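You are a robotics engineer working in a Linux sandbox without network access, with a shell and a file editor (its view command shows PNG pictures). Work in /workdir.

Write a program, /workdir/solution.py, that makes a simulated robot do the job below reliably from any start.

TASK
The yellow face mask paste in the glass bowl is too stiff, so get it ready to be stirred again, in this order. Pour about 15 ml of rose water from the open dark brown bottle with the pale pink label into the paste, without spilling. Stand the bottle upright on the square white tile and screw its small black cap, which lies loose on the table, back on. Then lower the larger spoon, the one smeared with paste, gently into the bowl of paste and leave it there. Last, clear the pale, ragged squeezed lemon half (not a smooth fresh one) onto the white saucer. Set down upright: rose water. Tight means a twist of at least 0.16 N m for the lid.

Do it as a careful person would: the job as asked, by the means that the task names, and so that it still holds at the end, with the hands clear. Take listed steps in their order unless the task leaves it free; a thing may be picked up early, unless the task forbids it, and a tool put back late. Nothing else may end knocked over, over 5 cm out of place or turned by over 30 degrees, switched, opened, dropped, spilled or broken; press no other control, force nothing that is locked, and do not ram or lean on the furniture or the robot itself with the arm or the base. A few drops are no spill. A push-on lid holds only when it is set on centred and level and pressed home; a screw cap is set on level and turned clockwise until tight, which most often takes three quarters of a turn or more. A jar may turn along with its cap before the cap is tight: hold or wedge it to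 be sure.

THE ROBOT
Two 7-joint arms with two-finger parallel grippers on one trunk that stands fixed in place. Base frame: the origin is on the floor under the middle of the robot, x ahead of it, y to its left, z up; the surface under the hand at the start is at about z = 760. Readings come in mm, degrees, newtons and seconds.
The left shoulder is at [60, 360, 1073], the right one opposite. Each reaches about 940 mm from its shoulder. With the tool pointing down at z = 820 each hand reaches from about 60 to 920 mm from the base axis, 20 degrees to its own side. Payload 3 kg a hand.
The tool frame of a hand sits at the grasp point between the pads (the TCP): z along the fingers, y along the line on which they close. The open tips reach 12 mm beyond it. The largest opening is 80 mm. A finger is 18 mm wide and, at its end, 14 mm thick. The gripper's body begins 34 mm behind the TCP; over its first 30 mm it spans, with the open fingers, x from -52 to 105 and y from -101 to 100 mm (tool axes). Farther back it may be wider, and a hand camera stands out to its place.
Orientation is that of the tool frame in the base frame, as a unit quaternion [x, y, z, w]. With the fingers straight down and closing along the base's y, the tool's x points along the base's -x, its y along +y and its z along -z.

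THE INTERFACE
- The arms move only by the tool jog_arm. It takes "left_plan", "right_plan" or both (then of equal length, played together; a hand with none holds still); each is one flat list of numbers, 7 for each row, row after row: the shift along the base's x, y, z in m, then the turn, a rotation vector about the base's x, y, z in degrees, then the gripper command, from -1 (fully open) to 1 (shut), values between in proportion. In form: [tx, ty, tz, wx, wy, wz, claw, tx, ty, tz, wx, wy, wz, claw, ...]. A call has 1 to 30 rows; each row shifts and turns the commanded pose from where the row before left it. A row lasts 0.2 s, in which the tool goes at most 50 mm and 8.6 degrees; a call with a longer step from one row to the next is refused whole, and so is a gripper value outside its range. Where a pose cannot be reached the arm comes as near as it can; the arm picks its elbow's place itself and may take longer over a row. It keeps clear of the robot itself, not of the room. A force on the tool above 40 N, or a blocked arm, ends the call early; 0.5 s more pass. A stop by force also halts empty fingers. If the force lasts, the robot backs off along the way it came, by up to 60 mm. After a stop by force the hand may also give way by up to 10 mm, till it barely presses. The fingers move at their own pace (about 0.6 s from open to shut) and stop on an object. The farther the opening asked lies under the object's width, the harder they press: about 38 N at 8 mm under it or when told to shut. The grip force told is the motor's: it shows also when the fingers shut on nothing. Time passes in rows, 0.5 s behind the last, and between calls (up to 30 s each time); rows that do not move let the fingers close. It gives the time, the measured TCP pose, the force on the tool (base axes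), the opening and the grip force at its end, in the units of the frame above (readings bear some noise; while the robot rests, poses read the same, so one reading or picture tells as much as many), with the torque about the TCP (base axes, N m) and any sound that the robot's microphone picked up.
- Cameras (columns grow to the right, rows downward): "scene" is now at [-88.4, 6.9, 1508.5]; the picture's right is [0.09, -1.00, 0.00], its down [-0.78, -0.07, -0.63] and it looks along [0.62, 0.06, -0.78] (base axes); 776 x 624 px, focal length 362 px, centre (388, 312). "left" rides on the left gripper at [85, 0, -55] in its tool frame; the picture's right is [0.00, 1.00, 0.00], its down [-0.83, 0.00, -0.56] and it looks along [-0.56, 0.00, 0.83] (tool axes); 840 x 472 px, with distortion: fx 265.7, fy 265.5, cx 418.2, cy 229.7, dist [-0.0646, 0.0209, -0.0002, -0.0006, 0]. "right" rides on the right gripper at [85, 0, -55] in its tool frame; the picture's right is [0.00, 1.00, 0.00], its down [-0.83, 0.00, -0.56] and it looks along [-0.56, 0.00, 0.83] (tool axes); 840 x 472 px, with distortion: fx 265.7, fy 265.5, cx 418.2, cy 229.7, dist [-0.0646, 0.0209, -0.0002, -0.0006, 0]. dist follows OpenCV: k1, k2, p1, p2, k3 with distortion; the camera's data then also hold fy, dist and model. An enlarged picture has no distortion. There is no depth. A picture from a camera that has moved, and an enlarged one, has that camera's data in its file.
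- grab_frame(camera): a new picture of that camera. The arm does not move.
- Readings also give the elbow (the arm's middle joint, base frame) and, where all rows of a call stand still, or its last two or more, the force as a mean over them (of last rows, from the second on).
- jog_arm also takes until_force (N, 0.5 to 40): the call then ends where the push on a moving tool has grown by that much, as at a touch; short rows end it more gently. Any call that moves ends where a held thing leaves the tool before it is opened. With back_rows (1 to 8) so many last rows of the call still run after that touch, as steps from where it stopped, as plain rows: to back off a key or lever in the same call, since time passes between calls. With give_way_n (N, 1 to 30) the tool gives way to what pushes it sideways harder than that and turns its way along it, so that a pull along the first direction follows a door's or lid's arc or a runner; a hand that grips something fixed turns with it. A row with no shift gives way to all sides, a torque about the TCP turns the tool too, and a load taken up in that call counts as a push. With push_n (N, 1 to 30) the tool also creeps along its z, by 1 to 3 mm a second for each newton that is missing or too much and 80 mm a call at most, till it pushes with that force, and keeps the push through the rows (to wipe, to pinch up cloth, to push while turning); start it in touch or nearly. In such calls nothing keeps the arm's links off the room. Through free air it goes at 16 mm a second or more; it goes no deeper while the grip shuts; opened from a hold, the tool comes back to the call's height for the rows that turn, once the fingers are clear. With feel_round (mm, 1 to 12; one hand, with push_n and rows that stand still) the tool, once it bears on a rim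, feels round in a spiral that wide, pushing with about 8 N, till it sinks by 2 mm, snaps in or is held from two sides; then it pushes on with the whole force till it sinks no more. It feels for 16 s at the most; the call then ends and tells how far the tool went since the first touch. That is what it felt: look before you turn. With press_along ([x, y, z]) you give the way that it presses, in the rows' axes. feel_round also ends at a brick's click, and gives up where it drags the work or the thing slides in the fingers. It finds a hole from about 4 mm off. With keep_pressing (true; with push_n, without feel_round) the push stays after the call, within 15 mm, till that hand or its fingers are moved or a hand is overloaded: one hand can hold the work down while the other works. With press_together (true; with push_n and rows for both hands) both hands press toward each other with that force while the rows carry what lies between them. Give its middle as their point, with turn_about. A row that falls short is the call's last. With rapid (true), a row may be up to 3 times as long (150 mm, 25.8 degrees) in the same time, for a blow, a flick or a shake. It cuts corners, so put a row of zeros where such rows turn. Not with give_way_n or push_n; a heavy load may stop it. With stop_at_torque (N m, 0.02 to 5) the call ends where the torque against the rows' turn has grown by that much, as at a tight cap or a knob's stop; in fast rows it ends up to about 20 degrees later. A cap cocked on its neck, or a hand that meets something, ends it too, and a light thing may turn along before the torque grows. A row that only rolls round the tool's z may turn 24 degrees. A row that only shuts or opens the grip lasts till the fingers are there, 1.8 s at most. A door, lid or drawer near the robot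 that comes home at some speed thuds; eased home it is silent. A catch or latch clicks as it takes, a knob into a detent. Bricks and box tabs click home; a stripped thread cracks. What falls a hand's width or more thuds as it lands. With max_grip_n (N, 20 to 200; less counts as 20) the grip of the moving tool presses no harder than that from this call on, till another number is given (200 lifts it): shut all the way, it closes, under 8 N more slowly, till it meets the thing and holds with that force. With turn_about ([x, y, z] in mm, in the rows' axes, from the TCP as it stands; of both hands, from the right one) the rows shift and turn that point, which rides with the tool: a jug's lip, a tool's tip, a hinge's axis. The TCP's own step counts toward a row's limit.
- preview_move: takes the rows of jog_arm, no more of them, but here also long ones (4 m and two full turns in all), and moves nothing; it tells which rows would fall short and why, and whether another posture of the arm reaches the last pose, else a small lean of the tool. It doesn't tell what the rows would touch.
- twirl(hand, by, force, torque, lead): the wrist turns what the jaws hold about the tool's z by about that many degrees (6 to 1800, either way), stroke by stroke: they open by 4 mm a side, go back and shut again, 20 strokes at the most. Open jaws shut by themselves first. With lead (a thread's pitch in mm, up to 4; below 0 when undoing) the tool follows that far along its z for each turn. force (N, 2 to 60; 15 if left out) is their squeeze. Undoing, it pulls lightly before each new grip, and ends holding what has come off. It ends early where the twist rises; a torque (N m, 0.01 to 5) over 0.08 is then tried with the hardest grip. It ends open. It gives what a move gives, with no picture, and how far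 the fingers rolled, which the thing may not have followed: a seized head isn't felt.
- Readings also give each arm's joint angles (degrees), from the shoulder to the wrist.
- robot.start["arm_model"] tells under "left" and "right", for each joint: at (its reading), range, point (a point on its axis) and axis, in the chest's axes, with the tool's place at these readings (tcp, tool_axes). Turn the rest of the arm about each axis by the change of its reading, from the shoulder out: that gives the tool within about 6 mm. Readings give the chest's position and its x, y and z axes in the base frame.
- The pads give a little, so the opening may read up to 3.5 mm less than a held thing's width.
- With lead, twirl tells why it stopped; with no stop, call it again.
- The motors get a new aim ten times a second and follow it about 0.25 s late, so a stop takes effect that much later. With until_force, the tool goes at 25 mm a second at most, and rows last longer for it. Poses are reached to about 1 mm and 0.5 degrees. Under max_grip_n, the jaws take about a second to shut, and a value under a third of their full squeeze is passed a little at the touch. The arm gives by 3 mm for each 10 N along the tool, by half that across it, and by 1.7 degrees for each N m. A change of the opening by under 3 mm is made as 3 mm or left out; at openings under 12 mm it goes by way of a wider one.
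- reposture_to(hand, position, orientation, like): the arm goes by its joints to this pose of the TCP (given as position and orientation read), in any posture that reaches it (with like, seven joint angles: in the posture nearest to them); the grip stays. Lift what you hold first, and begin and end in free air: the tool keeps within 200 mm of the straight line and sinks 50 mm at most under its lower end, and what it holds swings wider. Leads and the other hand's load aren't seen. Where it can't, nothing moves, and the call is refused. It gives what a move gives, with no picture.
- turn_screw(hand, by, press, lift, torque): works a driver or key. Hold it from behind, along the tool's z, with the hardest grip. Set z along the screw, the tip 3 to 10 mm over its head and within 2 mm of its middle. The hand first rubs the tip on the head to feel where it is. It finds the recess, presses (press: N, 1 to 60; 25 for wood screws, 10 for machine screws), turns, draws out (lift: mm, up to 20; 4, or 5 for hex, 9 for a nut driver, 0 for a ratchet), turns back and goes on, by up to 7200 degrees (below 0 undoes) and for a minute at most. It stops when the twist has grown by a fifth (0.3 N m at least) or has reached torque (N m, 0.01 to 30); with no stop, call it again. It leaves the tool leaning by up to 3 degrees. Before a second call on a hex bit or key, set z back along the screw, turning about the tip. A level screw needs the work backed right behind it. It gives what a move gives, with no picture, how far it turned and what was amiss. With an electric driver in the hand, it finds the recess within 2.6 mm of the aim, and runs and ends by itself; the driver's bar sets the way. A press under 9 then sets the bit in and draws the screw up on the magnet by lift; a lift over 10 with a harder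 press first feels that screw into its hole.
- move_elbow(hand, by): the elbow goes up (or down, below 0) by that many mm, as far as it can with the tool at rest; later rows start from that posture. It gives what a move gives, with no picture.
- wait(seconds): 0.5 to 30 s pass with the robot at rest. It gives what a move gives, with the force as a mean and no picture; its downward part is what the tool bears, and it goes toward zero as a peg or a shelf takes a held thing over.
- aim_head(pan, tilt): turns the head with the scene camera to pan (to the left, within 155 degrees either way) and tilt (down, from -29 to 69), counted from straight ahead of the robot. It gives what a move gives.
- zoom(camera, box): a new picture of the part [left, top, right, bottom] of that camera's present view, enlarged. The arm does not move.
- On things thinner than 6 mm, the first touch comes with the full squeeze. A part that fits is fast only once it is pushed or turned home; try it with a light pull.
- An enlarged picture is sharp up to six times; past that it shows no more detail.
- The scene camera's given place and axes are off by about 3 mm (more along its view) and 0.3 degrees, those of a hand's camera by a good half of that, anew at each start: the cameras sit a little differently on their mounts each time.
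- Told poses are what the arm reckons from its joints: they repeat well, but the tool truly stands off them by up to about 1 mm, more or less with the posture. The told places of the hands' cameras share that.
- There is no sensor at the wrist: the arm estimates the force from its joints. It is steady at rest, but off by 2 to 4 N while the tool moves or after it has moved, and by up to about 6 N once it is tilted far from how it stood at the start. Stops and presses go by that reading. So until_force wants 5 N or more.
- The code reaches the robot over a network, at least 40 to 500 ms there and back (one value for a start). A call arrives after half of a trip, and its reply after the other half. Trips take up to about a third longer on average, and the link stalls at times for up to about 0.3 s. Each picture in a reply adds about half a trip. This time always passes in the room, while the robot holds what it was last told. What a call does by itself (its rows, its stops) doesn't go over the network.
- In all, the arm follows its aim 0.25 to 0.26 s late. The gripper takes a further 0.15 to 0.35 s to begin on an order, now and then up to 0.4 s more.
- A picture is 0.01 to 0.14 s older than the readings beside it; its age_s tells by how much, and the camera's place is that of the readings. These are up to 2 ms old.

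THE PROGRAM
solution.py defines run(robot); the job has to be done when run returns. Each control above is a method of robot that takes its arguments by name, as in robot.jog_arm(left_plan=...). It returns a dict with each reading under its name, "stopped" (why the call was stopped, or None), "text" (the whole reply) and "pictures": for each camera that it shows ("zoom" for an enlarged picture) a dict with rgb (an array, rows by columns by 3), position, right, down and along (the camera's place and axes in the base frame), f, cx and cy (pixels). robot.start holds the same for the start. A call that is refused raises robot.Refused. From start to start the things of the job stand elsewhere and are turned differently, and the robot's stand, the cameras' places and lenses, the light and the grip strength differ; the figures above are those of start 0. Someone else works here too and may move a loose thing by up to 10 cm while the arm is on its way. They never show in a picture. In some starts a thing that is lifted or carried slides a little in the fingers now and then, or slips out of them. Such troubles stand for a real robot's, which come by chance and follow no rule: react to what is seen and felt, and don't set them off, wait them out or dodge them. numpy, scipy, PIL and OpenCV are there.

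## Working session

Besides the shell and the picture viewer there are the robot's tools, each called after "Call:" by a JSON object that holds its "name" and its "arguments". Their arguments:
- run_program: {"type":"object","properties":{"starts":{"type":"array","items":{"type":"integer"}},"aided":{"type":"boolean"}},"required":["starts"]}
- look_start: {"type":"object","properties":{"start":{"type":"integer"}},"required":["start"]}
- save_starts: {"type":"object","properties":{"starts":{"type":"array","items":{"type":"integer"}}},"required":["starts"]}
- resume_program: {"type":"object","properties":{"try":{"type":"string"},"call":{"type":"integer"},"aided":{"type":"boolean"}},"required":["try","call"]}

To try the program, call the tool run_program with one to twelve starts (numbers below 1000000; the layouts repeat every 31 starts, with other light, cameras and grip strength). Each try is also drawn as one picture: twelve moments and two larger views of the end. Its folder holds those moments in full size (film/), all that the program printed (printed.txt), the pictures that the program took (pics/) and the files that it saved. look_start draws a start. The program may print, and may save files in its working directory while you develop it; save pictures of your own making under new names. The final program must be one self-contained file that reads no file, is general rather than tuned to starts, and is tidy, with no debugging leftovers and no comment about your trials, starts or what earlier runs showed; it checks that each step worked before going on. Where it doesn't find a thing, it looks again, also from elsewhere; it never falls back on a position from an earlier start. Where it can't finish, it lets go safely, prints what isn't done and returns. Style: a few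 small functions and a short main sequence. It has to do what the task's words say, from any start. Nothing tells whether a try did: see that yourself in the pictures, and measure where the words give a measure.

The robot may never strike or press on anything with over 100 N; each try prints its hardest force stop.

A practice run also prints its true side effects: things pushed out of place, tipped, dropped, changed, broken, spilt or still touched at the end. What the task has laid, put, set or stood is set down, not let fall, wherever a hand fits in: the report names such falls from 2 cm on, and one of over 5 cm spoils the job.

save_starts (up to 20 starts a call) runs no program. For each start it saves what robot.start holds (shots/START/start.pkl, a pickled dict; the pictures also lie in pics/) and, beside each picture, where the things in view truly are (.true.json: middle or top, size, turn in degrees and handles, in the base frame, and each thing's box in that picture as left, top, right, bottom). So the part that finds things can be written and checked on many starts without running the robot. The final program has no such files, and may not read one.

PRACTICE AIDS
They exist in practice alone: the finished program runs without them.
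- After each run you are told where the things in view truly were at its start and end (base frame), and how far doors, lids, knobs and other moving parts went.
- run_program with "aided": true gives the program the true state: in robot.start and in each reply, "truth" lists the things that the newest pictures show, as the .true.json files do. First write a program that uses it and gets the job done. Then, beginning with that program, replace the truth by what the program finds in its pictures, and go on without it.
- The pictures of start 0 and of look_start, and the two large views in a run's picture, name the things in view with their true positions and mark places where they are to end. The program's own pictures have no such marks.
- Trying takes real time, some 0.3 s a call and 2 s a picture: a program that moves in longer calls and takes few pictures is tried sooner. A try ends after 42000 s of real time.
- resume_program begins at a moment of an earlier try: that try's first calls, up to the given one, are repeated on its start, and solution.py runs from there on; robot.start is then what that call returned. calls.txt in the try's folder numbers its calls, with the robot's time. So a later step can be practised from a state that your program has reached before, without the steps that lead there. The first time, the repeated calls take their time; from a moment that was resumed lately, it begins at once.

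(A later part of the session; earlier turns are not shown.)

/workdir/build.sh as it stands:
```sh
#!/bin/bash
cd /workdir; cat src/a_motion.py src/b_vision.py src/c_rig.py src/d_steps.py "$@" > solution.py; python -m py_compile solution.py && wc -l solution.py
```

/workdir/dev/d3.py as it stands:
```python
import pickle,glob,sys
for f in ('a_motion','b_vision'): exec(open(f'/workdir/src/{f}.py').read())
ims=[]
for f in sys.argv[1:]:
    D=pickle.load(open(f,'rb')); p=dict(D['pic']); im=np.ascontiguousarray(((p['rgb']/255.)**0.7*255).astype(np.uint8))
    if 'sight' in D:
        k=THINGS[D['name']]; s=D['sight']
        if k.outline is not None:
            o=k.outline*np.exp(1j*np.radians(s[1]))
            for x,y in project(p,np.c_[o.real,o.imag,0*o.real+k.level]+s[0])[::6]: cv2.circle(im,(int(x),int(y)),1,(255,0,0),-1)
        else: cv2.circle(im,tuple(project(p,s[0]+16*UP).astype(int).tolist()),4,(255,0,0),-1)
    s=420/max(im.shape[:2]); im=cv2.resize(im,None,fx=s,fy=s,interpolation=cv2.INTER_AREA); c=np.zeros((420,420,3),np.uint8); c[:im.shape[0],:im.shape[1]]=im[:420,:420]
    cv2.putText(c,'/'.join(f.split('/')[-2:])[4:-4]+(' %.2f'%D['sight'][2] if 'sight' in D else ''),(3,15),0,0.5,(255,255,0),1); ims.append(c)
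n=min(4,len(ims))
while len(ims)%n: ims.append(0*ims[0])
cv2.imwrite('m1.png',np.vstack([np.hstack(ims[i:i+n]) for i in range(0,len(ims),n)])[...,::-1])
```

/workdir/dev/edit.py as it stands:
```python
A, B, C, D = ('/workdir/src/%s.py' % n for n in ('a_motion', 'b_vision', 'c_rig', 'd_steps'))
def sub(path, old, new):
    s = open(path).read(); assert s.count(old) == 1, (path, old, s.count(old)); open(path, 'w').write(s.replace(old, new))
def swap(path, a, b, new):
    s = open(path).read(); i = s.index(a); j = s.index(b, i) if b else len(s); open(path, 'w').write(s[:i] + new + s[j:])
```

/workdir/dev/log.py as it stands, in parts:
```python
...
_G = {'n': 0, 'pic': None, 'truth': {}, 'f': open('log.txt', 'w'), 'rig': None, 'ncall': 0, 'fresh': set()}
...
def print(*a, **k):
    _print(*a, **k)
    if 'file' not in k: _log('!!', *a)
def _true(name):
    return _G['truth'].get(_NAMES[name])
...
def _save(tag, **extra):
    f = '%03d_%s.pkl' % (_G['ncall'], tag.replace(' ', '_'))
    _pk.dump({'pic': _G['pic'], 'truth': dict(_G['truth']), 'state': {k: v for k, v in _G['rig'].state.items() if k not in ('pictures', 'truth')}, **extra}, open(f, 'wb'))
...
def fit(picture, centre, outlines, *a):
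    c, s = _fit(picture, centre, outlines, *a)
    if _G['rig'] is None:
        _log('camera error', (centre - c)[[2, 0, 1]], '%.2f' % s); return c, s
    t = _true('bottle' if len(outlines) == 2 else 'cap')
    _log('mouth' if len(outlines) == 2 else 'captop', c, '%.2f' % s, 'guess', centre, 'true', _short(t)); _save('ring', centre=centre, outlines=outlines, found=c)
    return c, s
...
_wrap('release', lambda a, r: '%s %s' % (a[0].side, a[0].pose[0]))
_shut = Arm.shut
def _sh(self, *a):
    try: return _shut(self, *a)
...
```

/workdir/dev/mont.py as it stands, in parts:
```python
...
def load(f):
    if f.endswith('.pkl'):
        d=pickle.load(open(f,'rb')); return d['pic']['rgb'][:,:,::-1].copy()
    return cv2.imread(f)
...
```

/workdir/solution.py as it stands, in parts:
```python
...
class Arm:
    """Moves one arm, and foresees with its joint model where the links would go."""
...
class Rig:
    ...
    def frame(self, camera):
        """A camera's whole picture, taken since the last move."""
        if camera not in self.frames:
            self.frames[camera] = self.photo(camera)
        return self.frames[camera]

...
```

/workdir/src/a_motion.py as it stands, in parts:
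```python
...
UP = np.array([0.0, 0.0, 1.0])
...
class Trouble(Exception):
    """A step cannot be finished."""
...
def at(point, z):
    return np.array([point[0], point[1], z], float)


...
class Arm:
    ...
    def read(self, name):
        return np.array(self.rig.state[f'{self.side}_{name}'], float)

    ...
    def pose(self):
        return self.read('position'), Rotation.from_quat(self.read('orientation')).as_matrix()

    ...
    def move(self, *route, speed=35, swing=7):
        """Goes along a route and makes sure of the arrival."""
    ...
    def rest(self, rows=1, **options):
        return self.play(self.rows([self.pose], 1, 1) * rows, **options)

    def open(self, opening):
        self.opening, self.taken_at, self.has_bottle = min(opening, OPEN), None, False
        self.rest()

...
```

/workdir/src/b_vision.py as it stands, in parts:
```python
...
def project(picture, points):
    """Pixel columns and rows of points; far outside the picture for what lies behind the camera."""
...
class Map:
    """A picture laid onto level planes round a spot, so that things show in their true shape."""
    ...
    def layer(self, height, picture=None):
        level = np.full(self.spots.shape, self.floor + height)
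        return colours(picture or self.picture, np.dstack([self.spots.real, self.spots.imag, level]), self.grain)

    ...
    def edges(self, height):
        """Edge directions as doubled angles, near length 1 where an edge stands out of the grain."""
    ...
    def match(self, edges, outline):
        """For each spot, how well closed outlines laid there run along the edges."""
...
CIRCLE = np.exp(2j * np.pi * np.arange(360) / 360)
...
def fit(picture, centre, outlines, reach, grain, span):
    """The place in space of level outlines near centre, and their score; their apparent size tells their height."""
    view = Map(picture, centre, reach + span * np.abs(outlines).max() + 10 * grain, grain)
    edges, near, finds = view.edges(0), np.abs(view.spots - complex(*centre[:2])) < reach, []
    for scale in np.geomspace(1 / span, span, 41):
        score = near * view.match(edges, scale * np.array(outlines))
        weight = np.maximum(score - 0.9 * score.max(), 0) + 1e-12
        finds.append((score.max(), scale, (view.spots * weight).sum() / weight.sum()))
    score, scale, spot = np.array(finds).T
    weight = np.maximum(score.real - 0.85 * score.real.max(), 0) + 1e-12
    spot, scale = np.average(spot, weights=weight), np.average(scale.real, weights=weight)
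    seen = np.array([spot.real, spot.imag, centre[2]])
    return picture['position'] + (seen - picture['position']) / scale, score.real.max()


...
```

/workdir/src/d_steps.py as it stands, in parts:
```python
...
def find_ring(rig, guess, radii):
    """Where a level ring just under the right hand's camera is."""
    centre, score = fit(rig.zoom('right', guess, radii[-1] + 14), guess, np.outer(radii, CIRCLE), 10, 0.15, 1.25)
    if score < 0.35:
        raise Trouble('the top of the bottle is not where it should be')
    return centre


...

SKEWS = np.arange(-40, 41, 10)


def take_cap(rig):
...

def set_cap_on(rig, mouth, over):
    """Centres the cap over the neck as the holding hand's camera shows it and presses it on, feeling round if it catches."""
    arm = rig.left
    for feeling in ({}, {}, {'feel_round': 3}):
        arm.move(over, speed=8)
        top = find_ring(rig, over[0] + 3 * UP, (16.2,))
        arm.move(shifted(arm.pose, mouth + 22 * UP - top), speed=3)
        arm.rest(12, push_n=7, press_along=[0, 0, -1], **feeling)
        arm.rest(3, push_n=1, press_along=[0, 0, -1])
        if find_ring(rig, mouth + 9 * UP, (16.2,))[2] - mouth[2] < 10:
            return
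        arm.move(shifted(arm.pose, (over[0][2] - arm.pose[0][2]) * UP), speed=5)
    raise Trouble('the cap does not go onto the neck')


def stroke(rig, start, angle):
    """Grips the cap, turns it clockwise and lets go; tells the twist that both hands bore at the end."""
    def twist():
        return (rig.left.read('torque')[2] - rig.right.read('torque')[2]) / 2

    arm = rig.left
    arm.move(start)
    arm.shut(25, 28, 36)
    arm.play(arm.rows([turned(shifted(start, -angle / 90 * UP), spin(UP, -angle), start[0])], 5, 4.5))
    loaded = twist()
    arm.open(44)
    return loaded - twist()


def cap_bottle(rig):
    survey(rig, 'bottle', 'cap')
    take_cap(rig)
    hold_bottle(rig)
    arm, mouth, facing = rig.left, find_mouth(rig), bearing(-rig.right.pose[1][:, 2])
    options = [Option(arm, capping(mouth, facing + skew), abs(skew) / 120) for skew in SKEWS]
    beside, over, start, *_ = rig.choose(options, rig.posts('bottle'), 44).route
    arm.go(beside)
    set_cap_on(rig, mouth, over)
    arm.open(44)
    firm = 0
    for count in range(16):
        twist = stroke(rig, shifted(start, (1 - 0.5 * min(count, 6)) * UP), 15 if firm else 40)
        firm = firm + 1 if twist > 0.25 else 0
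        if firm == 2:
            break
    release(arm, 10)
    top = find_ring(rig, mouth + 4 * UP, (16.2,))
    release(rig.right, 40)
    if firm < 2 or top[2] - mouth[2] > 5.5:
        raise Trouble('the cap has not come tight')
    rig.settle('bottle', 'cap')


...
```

Call:
{"name": "run_program", "arguments": {"starts": [31], "aided": true}}

```text
start 31: the program ran to its end; ended at 514 s after 312 calls; force stops 0; side effects: none; picture: runs/025_start31/film.png
truly, at the start (base frame, mm): rose water bottle middle [430.0, -94.0, 811.0], turned 88.0 degrees; glass mixing bowl middle [782.0, -180.0, 784.0], turned 173.0 degrees; white test tile middle [605.0, -195.0, 763.0], turned -4.0 degrees; dessert spoon middle [550.0, 265.0, 767.0], turned -158.0 degrees; squeezed lemon half middle [618.0, 75.0, 775.0]; saucer middle [738.0, 216.0, 770.0], turned -84.0 degrees; teaspoon middle [485.0, -485.0, 767.0], turned 98.0 degrees; fresh lemon half middle [785.0, -405.0, 774.0]; lid middle [355.0, -505.0, 841.0], turned 110.0 degrees; lid middle [440.0, -40.0, 770.0], turned 90.0 degrees; dial middle [465.0, 435.0, 808.0], turned to 0.0 degrees (shut 0.0, open 355.0); cornflour tub middle [355.0, -505.0, 801.0], turned 110.0 degrees
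truly, at the end (base frame, mm): rose water bottle middle [605.0, -193.0, 818.0], turned 89.0 degrees; glass mixing bowl middle [782.0, -180.0, 784.0], turned 173.0 degrees; white test tile middle [605.0, -195.0, 763.0], turned -4.0 degrees; dessert spoon middle [793.0, -132.0, 803.0], turned -100.0 degrees; squeezed lemon half middle [739.0, 213.0, 779.0]; saucer middle [738.0, 215.0, 770.0], turned -84.0 degrees; lid middle [355.0, -505.0, 841.0], turned 110.0 degrees; dial middle [465.0, 435.0, 808.0], turned to 0.0 degrees (shut 0.0, open 355.0); lid middle [360.0, -625.0, 852.0], turned 125.0 degrees; cornflour tub middle [355.0, -505.0, 801.0], turned 110.0 degrees; kitchen timer middle [465.0, 435.0, 777.0], turned 70.0 degrees; lid middle [475.0, -635.0, 829.0], turned 130.0 degrees; teaspoon middle [485.0, -485.0, 767.0], turned 98.0 degrees; lid middle [615.0, 550.0, 842.0], turned 90.0 degrees; honey jar middle [360.0, -625.0, 808.0], turned 125.0 degrees; kitchen scale middle [415.0, 585.0, 769.0], turned 90.0 degrees
truly, parts that move: dial turns from 0 (shut) to 355 (open) degrees: 0 at the start, 0 to 0 on the way, 0 at the end; kitchen scale tare button slides from 0 (shut) to 2 (open) mm: -0 at the start, -0 to -0 on the way, -0 at the end
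Trying to screw the cap on: the top of the bottle is not where it should be
Done.
```

```bash
cd /workdir && python dev/sum.py 025
```

```text
== 31 (L0) ml 15.2 [60.1, 68.7, 73.2] 83.6 85.4 | strokes 8 [0.09, 0.51, 0.46] free<=0.09 874.0 |  [5.9 0.7 0. ] 0 0.60 | botS:0.45/21 botH:0.51/2 capH:0.51/1
       207.6 #132 !! Trying to screw the cap on: the top of the bottle is not where it should be
       455.6 #266    MOVED dessert spoon [795, -120, 809] -> [793, -132, 803] yaw -100 tilt 27 z [757, 849]
```

```bash
cd /workdir && R=runs/025_start31; sed -n '/ #11[4-9] /,/ #13[3-9] /p' $R/log.txt | cut -c1-170 | head -14; sed -n '/see spoon right/,/HANDLE/p' $R/log.txt | cut -c1-150; grep "bottle scene" $R/log.txt | cut -c1-100; python dev/d3.py $R/13[0-2]_ring.pkl $R/*handle.pkl $(ls $R/2[5-9]*bowl_right.pkl) && echo ok
```

```text
 181.4 #114 see bottle right reach 25 [ 605.1 -194.4] 0.57 err [1.1 0.6] 
 184.0 #117 mouth [ 607.2 -196.8  865.4] 0.63 guess [ 605.7 -195.3  870.6] true [604.0, -195.0, 818.0] yaw 88.0 tilt 0 z [767.0, 870.0]
 187.7 #119    in hand right rose water bottle [ 3.6 -0.4  2.9] tilt 0 pitch 22.3 w 42.1
 187.7 #119 shut right 42.1 33.0
 187.7 #121 mouth [ 605.  -193.6  870.4] 0.65 guess [ 607.4 -196.3  869.8] true [604.0, -194.0, 819.0] yaw 88.0 tilt 0 z [767.0, 870.0]
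 187.7 #122 choose 9 left rating 1.00 cost 0.25 yaw -30 pitch 40 0.1s
 201.2 #127 captop [ 606.3 -193.5  896.1] 0.85 guess [ 605.  -193.6  897.4] true [606.0, -194.0, 886.0] yaw 90.0 tilt 0 z [876.0, 897.0]
 207.6 #132 captop [ 604.1 -194.   884.2] 0.29 guess [ 605.  -193.6  879.4] true [604.0, -195.0, 882.0] yaw 90.0 tilt 1 z [872.0, 892.0]
 207.6 #132 !! Trying to screw the cap on: the top of the bottle is not where it should be
 216.5 #135 stopped jog_arm stopped in row 10 (left hand): the force on the tool changed by as much as was asked; the commanded pose now lies on the row's line, as far al
 422.8 #253 see spoon right reach 25 [492.7 242.2] 0.89 err [-0.8  0. ] dyaw 0 
 429.1 #256    in hand right dessert spoon [-26.7   0.4  -3.4] tilt 0 pitch 65.0 w 8.9
 429.1 #256 shut right 8.9 22.9
 430.8 #258 choose 36 right rating 0.54 cost 0.00 yaw 80 pitch 39 0.3s
 438.4 #259    in hand right dessert spoon [-26.1   0.1   3.8] tilt 17 pitch 89.9 w 8.0
 446.6 #263 see bowl right reach 25 [ 783.2 -180.6] 0.68 err [ 1.2 -0.6] 
 454.4 #265    in hand right dessert spoon [-24.7   0.4   1. ] tilt 31 pitch 38.8 w 8.0
 455.6 #266    MOVED dessert spoon [795.0, -120.0, 809.0] -> [793.0, -132.0, 803.0] yaw -100.0 tilt 27 z [757.0, 849.0]
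 457.5 #267 release right [ 786.9 -163.1  874.9]
 459.5 #270 see bowl right reach 25 [ 782.6 -180.4] 0.68 err [ 0.6 -0.4] 
 459.5 #271 HANDLE [5.9 0.7 0. ] 0 0.60
  10.7 #7 see bottle scene reach 560 [430.8 -93.2] 0.78 err [0.8 0.8] 
  10.7 #8 see bottle scene reach 25 [430.8 -93. ] 0.87 err [0.8 1. ] 
 135.1 #86 see bottle scene reach 560 [ 585.3 -188.3] 0.34 err [-18.7   6.7] LOW
 135.1 #87 see bottle scene reach 25 [ 584.7 -186.6] 0.45 err [-19.3   8.4] 
 242.2 #149 see bottle scene reach 560 [ 587.4 -183.8] 0.43 err [-17.6  10.2] 
 242.2 #150 see bottle scene reach 25 [ 585.7 -185.7] 0.48 err [-19.3   8.3] 
ok
```

View /workdir/m1.png

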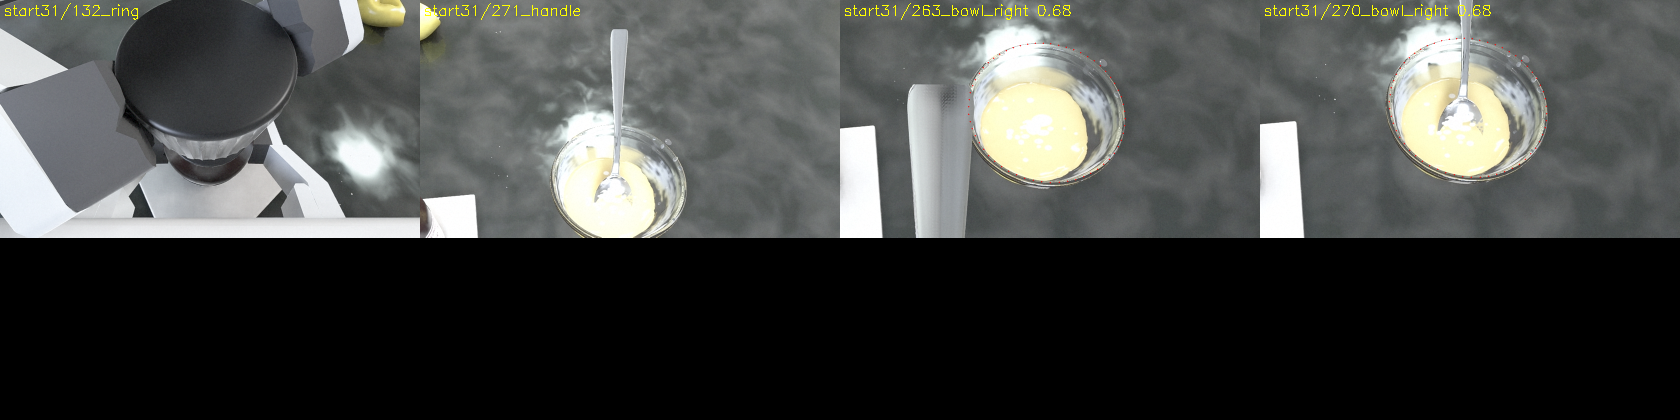

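```bash
cd /workdir && R=runs/025_start31; grep -E "^ *1(2[7-9]|3[0-1])\b" $R/calls.txt | cut -c1-250; python - <<'E'
import pickle
for f in ('127_ring','132_ring'):
    s=pickle.load(open(f'/workdir/runs/025_start31/{f}.pkl','rb'))['state']; print({k:s[k] for k in ('left_position','left_wrist_force','right_wrist_force')})
E
grep -A1 "captop" $R/log.txt | grep captop | tail -3 | cut -c1-160
```

```text
127 201.6 s zoom
128 203.3 s jog_arm
129 206.3 s jog_arm
130 207.6 s jog_arm
131 207.7 s grab_frame
{'left_position': [605.4, -194.0, 893.8], 'left_wrist_force': [-0.6, -0.3, 2.2], 'right_wrist_force': [0.5, -1.5, -1.0]}
{'left_position': [603.7, -194.9, 889.5], 'left_wrist_force': [-0.9, -0.7, 2.1], 'right_wrist_force': [0.9, -1.3, -1.0]}
 308.3 #190 captop [ 607.5 -191.7  895.8] 0.83 guess [ 606.2 -192.4  897.3] true [607.0, -192.0, 886.0] yaw 89.0 tilt 0 z [876.0, 896.0]
 314.7 #195 captop [ 606.4 -192.9  879.8] 0.84 guess [ 606.2 -192.4  879.3] true [606.0, -193.0, 870.0] yaw 89.0 tilt 0 z [860.0, 881.0]
 378.5 #232 captop [ 605.6 -192.5  873.1] 0.82 guess [ 606.2 -192.4  874.3] true [605.0, -193.0, 864.0] yaw -175.0 tilt 0 z [853.0, 874.0]
```

```bash
cd /workdir && cat > dev/e6.py <<'E'
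import pickle,glob,sys
for f in ('a_motion','b_vision'): exec(open(f'/workdir/src/{f}.py').read())
np.set_printoptions(precision=1,suppress=True,linewidth=200)
radii=eval(sys.argv[2]); E=[]; ims=[]
for f in sorted(glob.glob(sys.argv[1]+'/*_ring.pkl')):
    D=pickle.load(open(f,'rb')); t=D['truth'].get('rose water bottle')
    if 'outlines' not in D or len(D['outlines'])<2 or t['tilt']>3: continue
    true=at(t['centre'],t['foot_top_z'][1]); c,s=fit(D['pic'],D['centre'],np.outer(radii,CIRCLE),10,0.15,1.25); E.append([*(c-true),s])
    if np.linalg.norm(c-true)>2.2 or len(E)==1:
        print(f,c-true,round(s,2)); im=np.ascontiguousarray(((D['pic']['rgb']/255.)**0.6*255).astype(np.uint8))
        for r in radii:
            P=project(D['pic'],c+r*np.c_[CIRCLE.real,CIRCLE.imag,0*CIRCLE.real])
            for x,y in P[::10]: cv2.circle(im,(int(x),int(y)),1,(0,255,0),-1)
        x,y=P.mean(0).astype(int); ims.append(cv2.getRectSubPix(im,(330,330),(int(x),int(y))))
E=np.array(E); print(len(E),np.median(E,0),E.std(0),'min score %.2f'%E[:,3].min())
cv2.imwrite('m1.png',np.hstack(ims[:4])[...,::-1])
E
OMP_NUM_THREADS=2 python dev/e6.py 'runs/02[1-5]*' '(11.5,13.55)'
```

```text
runs/022_start32/022_ring.pkl [-0.8  1.1 -1. ] 0.64
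runs/022_start32/078_ring.pkl [-1.3  0.5 -1.7] 0.59
runs/022_start32/129_ring.pkl [-1.5  1.1 -1.4] 0.58
runs/022_start32/163_ring.pkl [-1.5  1.2 -1.3] 0.62
runs/022_start32/165_ring.pkl [-1.5  1.2 -1.2] 0.61
runs/022_start33/022_ring.pkl [ 4.9 -0.4  0.8] 0.79
runs/022_start33/027_ring.pkl [ 4.8 -0.2  1.3] 0.81
runs/022_start33/044_ring.pkl [5.  0.4 1. ] 0.75
runs/022_start33/061_ring.pkl [4.8 0.5 1.1] 0.7
runs/022_start33/078_ring.pkl [4.8 0.8 0.7] 0.72
runs/022_start33/095_ring.pkl [4.7 0.4 0.9] 0.67
runs/022_start33/112_ring.pkl [5.1 0.1 0.6] 0.68
runs/022_start33/129_ring.pkl [4.5 0.1 0.5] 0.66
runs/022_start33/146_ring.pkl [ 4.1 -0.1  0.9] 0.72
runs/022_start33/163_ring.pkl [4.5 0.5 0.3] 0.72
runs/022_start33/180_ring.pkl [4.1 0.2 1. ] 0.7
runs/022_start33/182_ring.pkl [ 4.1  0.2 -0.1] 0.71
runs/022_start33/192_ring.pkl [ 5.2 -0.1  1. ] 0.69
runs/022_start33/221_ring.pkl [5.3 0.7 0.8] 0.68
runs/022_start33/224_ring.pkl [5.2 0.8 0.6] 0.67
runs/023_start31/066_ring.pkl [ 2.1 -5.2 -5. ] 0.59
runs/023_start31/101_ring.pkl [ 2.7 -1.6 -0.8] 0.68
runs/023_start33/025_ring.pkl [-0.  -4.7  0.8] 0.76
runs/023_start33/030_ring.pkl [ 0.2 -4.7  0.7] 0.77
runs/023_start33/042_ring.pkl [ 2.  -5.2  0.9] 0.69
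runs/023_start33/046_ring.pkl [ 2.  -5.1  0.8] 0.68
runs/023_start33/054_ring.pkl [ 0.  -4.8  0.5] 0.71
runs/023_start33/088_ring.pkl [0.6 4.2 0.6] 0.79
runs/023_start33/091_ring.pkl [0.8 4.1 0.7] 0.79
runs/025_start31/076_ring.pkl [ 1.  -2.3 -1.4] 0.61
runs/025_start31/117_ring.pkl [ 4.  -2.  -4.2] 0.63
85 [0.7 0.3 0.6 0.7] [2.  1.7 1.1 0.1] min score 0.52
```

View /workdir/m1.png

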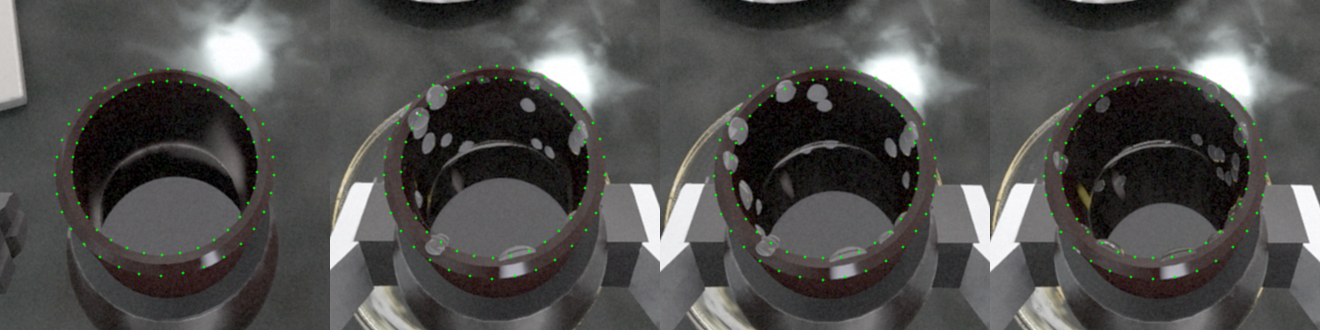

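```bash
cd /workdir && grep -h "camera error" runs/023_start33/log.txt runs/024*/log.txt | cut -c23- | paste - - ; grep -E "right reach 25|captop" runs/023_start33/log.txt | cut -c1-140 | head -9
```

```text
 [-1.7  0.9  0.2] 0.63	 [-0.9 -4.4 -1.7] 0.63
 [ 0.8  1.2 -1.2] 0.62	 [-0.  -0.3  0.9] 0.62
 [-2.6  1.8 -0.7] 0.60	 [ 1.5 -0.9 -1.3] 0.62
 [-1.6  1.  -2.3] 0.63	 [ 1.6 -1.2 -1.1] 0.61
 [ 0.9  1.8 -0.8] 0.60	 [-1.2 -1.3 -0.1] 0.58
 [ 3.  -0.1 -1.1] 0.62	 [ 1.  -0.2 -0.9] 0.60
 [-0.9  0.3  2.2] 0.60	 [ 0.7 -1.8 -2.9] 0.62
 [-1.9  2.9  1.4] 0.59	 [ 0.2 -0.7  1.9] 0.56
 [ 0.4  0.6 -1.8] 0.64	 [0.2 0.1 0.6] 0.62
 [ 1.7  2.2 -3.6] 0.62	 [ 0.6 -1.7  1.1] 0.58
 [ 0.9  2.  -2. ] 0.59	 [-0.2 -1.  -0.3] 0.62
  35.4 #21 see bottle right reach 25 [ 568.4 -247.9] 0.80 err [-0.6  0.1] 
  37.7 #23 see bottle right reach 25 [ 569.3 -248.7] 0.78 err [ 0.3 -0.7] 
  58.3 #36 see bowl right reach 25 [817.9 -70.2] 0.53 err [1.9 0.8] 
  88.0 #49 see tile right reach 25 [ 512.6 -105.7] 0.73 err [0.6 0.3] 
 100.4 #58 see tile right reach 25 [ 512.3 -105.1] 0.86 err [0.3 0.9] 
 152.3 #84 see bottle right reach 25 [ 513.3 -105.2] 0.73 err [ 0.3 -0.2] 
 154.8 #86 see bottle right reach 25 [ 513.  -106.2] 0.82 err [-0.  -1.2] 
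 174.4 #96 captop [ 514.  -103.8  898.5] 0.86 guess [ 514.1 -104.7  897.6] true [514.0, -104.0, 889.0] yaw 90.0 tilt 0 z [879.0, 899.0]
 181.0 #100 captop [ 513.9 -104.8  876. ] 0.87 guess [ 514.1 -104.7  879.6] true [514.0, -105.0, 867.0] yaw 90.0 tilt 0 z [857.0, 877.0]
```

```bash
cd /workdir && cat > dev/e7.py <<'E'
import pickle,glob,sys
for f in ('a_motion','b_vision'): exec(open(f'/workdir/src/{f}.py').read())
np.set_printoptions(precision=2,suppress=True,linewidth=200); ims=[]
for f in sys.argv[1:]:
    D=pickle.load(open(f,'rb')); t=D['truth']['rose water bottle']; true=at(t['centre'],t['foot_top_z'][1]); p=D['pic']
    v=Map(p,true,24,0.15); e=v.edges(0); near=abs(v.spots-complex(*true[:2]))<8
    print(np.array([(near*v.match(e,s*np.outer((11.5,13.55),CIRCLE))).max() for s in np.arange(0.84,1.13,0.02)]))
    ims.append(((v.layer(0)/255.)**0.45*255).astype(np.uint8))
cv2.imwrite('m1.png',np.hstack(ims)[...,::-1])
E
python dev/e7.py runs/023_start31/066_ring.pkl runs/025_start31/117_ring.pkl runs/025_start31/121_ring.pkl runs/023_start32/099_ring.pkl
```

```text
[0.48 0.47 0.47 0.48 0.46 0.45 0.46 0.45 0.51 0.58 0.42 0.41 0.42 0.41 0.4 ]
[0.41 0.46 0.41 0.43 0.43 0.42 0.44 0.41 0.56 0.61 0.41 0.4  0.4  0.37 0.34]
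[0.44 0.45 0.45 0.45 0.42 0.41 0.4  0.42 0.55 0.64 0.44 0.43 0.39 0.38 0.35]
[0.42 0.46 0.46 0.42 0.39 0.41 0.44 0.62 0.49 0.42 0.38 0.41 0.34 0.31 0.33]
```

```bash
cd /workdir && cat > /tmp/e.py <<'E'
exec(open('/workdir/dev/edit.py').read())
sub(B, "    weight = np.maximum(score.real - 0.85 * score.real.max(), 0) + 1e-12\n", "    weight = np.maximum(score.real - 0.85 * score.real.max(), 1e-12) * (np.abs(np.arange(41) - score.real.argmax()) <= 3)\n")
swap(D, "def set_cap_on", "def stroke", '''def set_cap_on(rig, mouth, over):
    """Centres the cap over the neck as the holding hand's camera shows it and presses it on, feeling round if it catches."""
    arm = rig.left
    for _ in range(3):
        arm.move(over, speed=8)
        top = find_ring(rig, over[0] + 3 * UP, CAP_TOP) - arm.pose[0]
        arm.move((mouth + 22 * UP - top, over[1]), speed=3)
        for feeling in ({}, {'feel_round': 3}):
            arm.rest(12, push_n=7, press_along=[0, 0, -1], **feeling)
            arm.rest(3, push_n=1, press_along=[0, 0, -1])
            if find_ring(rig, arm.pose[0] + top, CAP_TOP)[2] - mouth[2] < 13:
                return
        arm.move((at(arm.pose[0], over[0][2]), over[1]), speed=5)
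    raise Trouble('the cap does not go onto the neck')


''')
sub(D, "SKEWS = np.arange(-40, 41, 10)\n", "SKEWS = np.arange(-40, 41, 10)\nCAP_TOP = (16.2,)\n")
sub(D, "find_ring(rig, mouth + 4 * UP, (16.2,))", "find_ring(rig, mouth + 4 * UP, CAP_TOP)")
sub('/workdir/dev/log.py', "    t = _true('bottle' if len(outlines)", "    _G['pic'] = picture; t = _true('bottle' if len(outlines)")
E
python /tmp/e.py; python dev/e6.py 'runs/02[1-5]*3[1245]' '(11.5,13.55)' | tail -8; ./build.sh dev/log.py; grep -n "jog_arm" runs/025_start31/calls.txt | sed -n 1,2p; ls -la --time-style=full-iso runs/025_start31/*.pkl | awk '{print $7,$9}' | sed -n '1p;10p;30p;$p'
```

```text
runs/022_start32/022_ring.pkl [-0.8  1.1 -1. ] 0.64
runs/022_start32/078_ring.pkl [-1.3  0.5 -1.7] 0.59
runs/022_start32/129_ring.pkl [-1.5  1.1 -1.4] 0.58
runs/022_start32/163_ring.pkl [-1.5  1.2 -1.3] 0.62
runs/022_start32/165_ring.pkl [-1.5  1.2 -1.2] 0.61
runs/023_start31/101_ring.pkl [ 1.9 -0.8  0.8] 0.68
63 [0.4 0.3 0.5 0.6] [1.  0.8 0.9 0.1] min score 0.52
1169 solution.py
1:1 2.4 s jog_arm
2:2 5.7 s jog_arm
08:21:49.643861300 runs/025_start31/008_bottle_scene.pkl
08:22:20.719767897 runs/025_start31/025_bottle_right.pkl
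08:31:31.496278363 runs/025_start31/087_bottle_scene.pkl
08:43:01.904980371 runs/025_start31/312_end.pkl
```

```bash
cd /workdir && python - <<'E'
exec(open('/workdir/dev/edit.py').read())
sub('/workdir/dev/log.py',"_shut = Arm.shut\n",'''_lift = lift
def lift(rig, arm, name):
    _lift(rig, arm, name)
    if name == 'spoon': _G['pic'] = rig.frame(arm.side); _save('held', side=arm.side)
_shut = Arm.shut
''')
E
./build.sh dev/log.py; grep -h "spoon" runs/023_start33/log.txt | grep -E "in hand|MOVED" | cut -c1-140; python -m pyflakes solution.py 2>&1 | head -5
```

```text
1173 solution.py
 299.3 #162    in hand right dessert spoon [25.9  0.2 24.3] tilt 0 pitch 60.2 w 9.3
 312.3 #169    MOVED dessert spoon [768.0, -54.0, 808.0] -> [770.0, -56.0, 803.0] yaw -19.0 tilt 26 z [757.0, 848.0]
python3.13: No module named pyflakes
```

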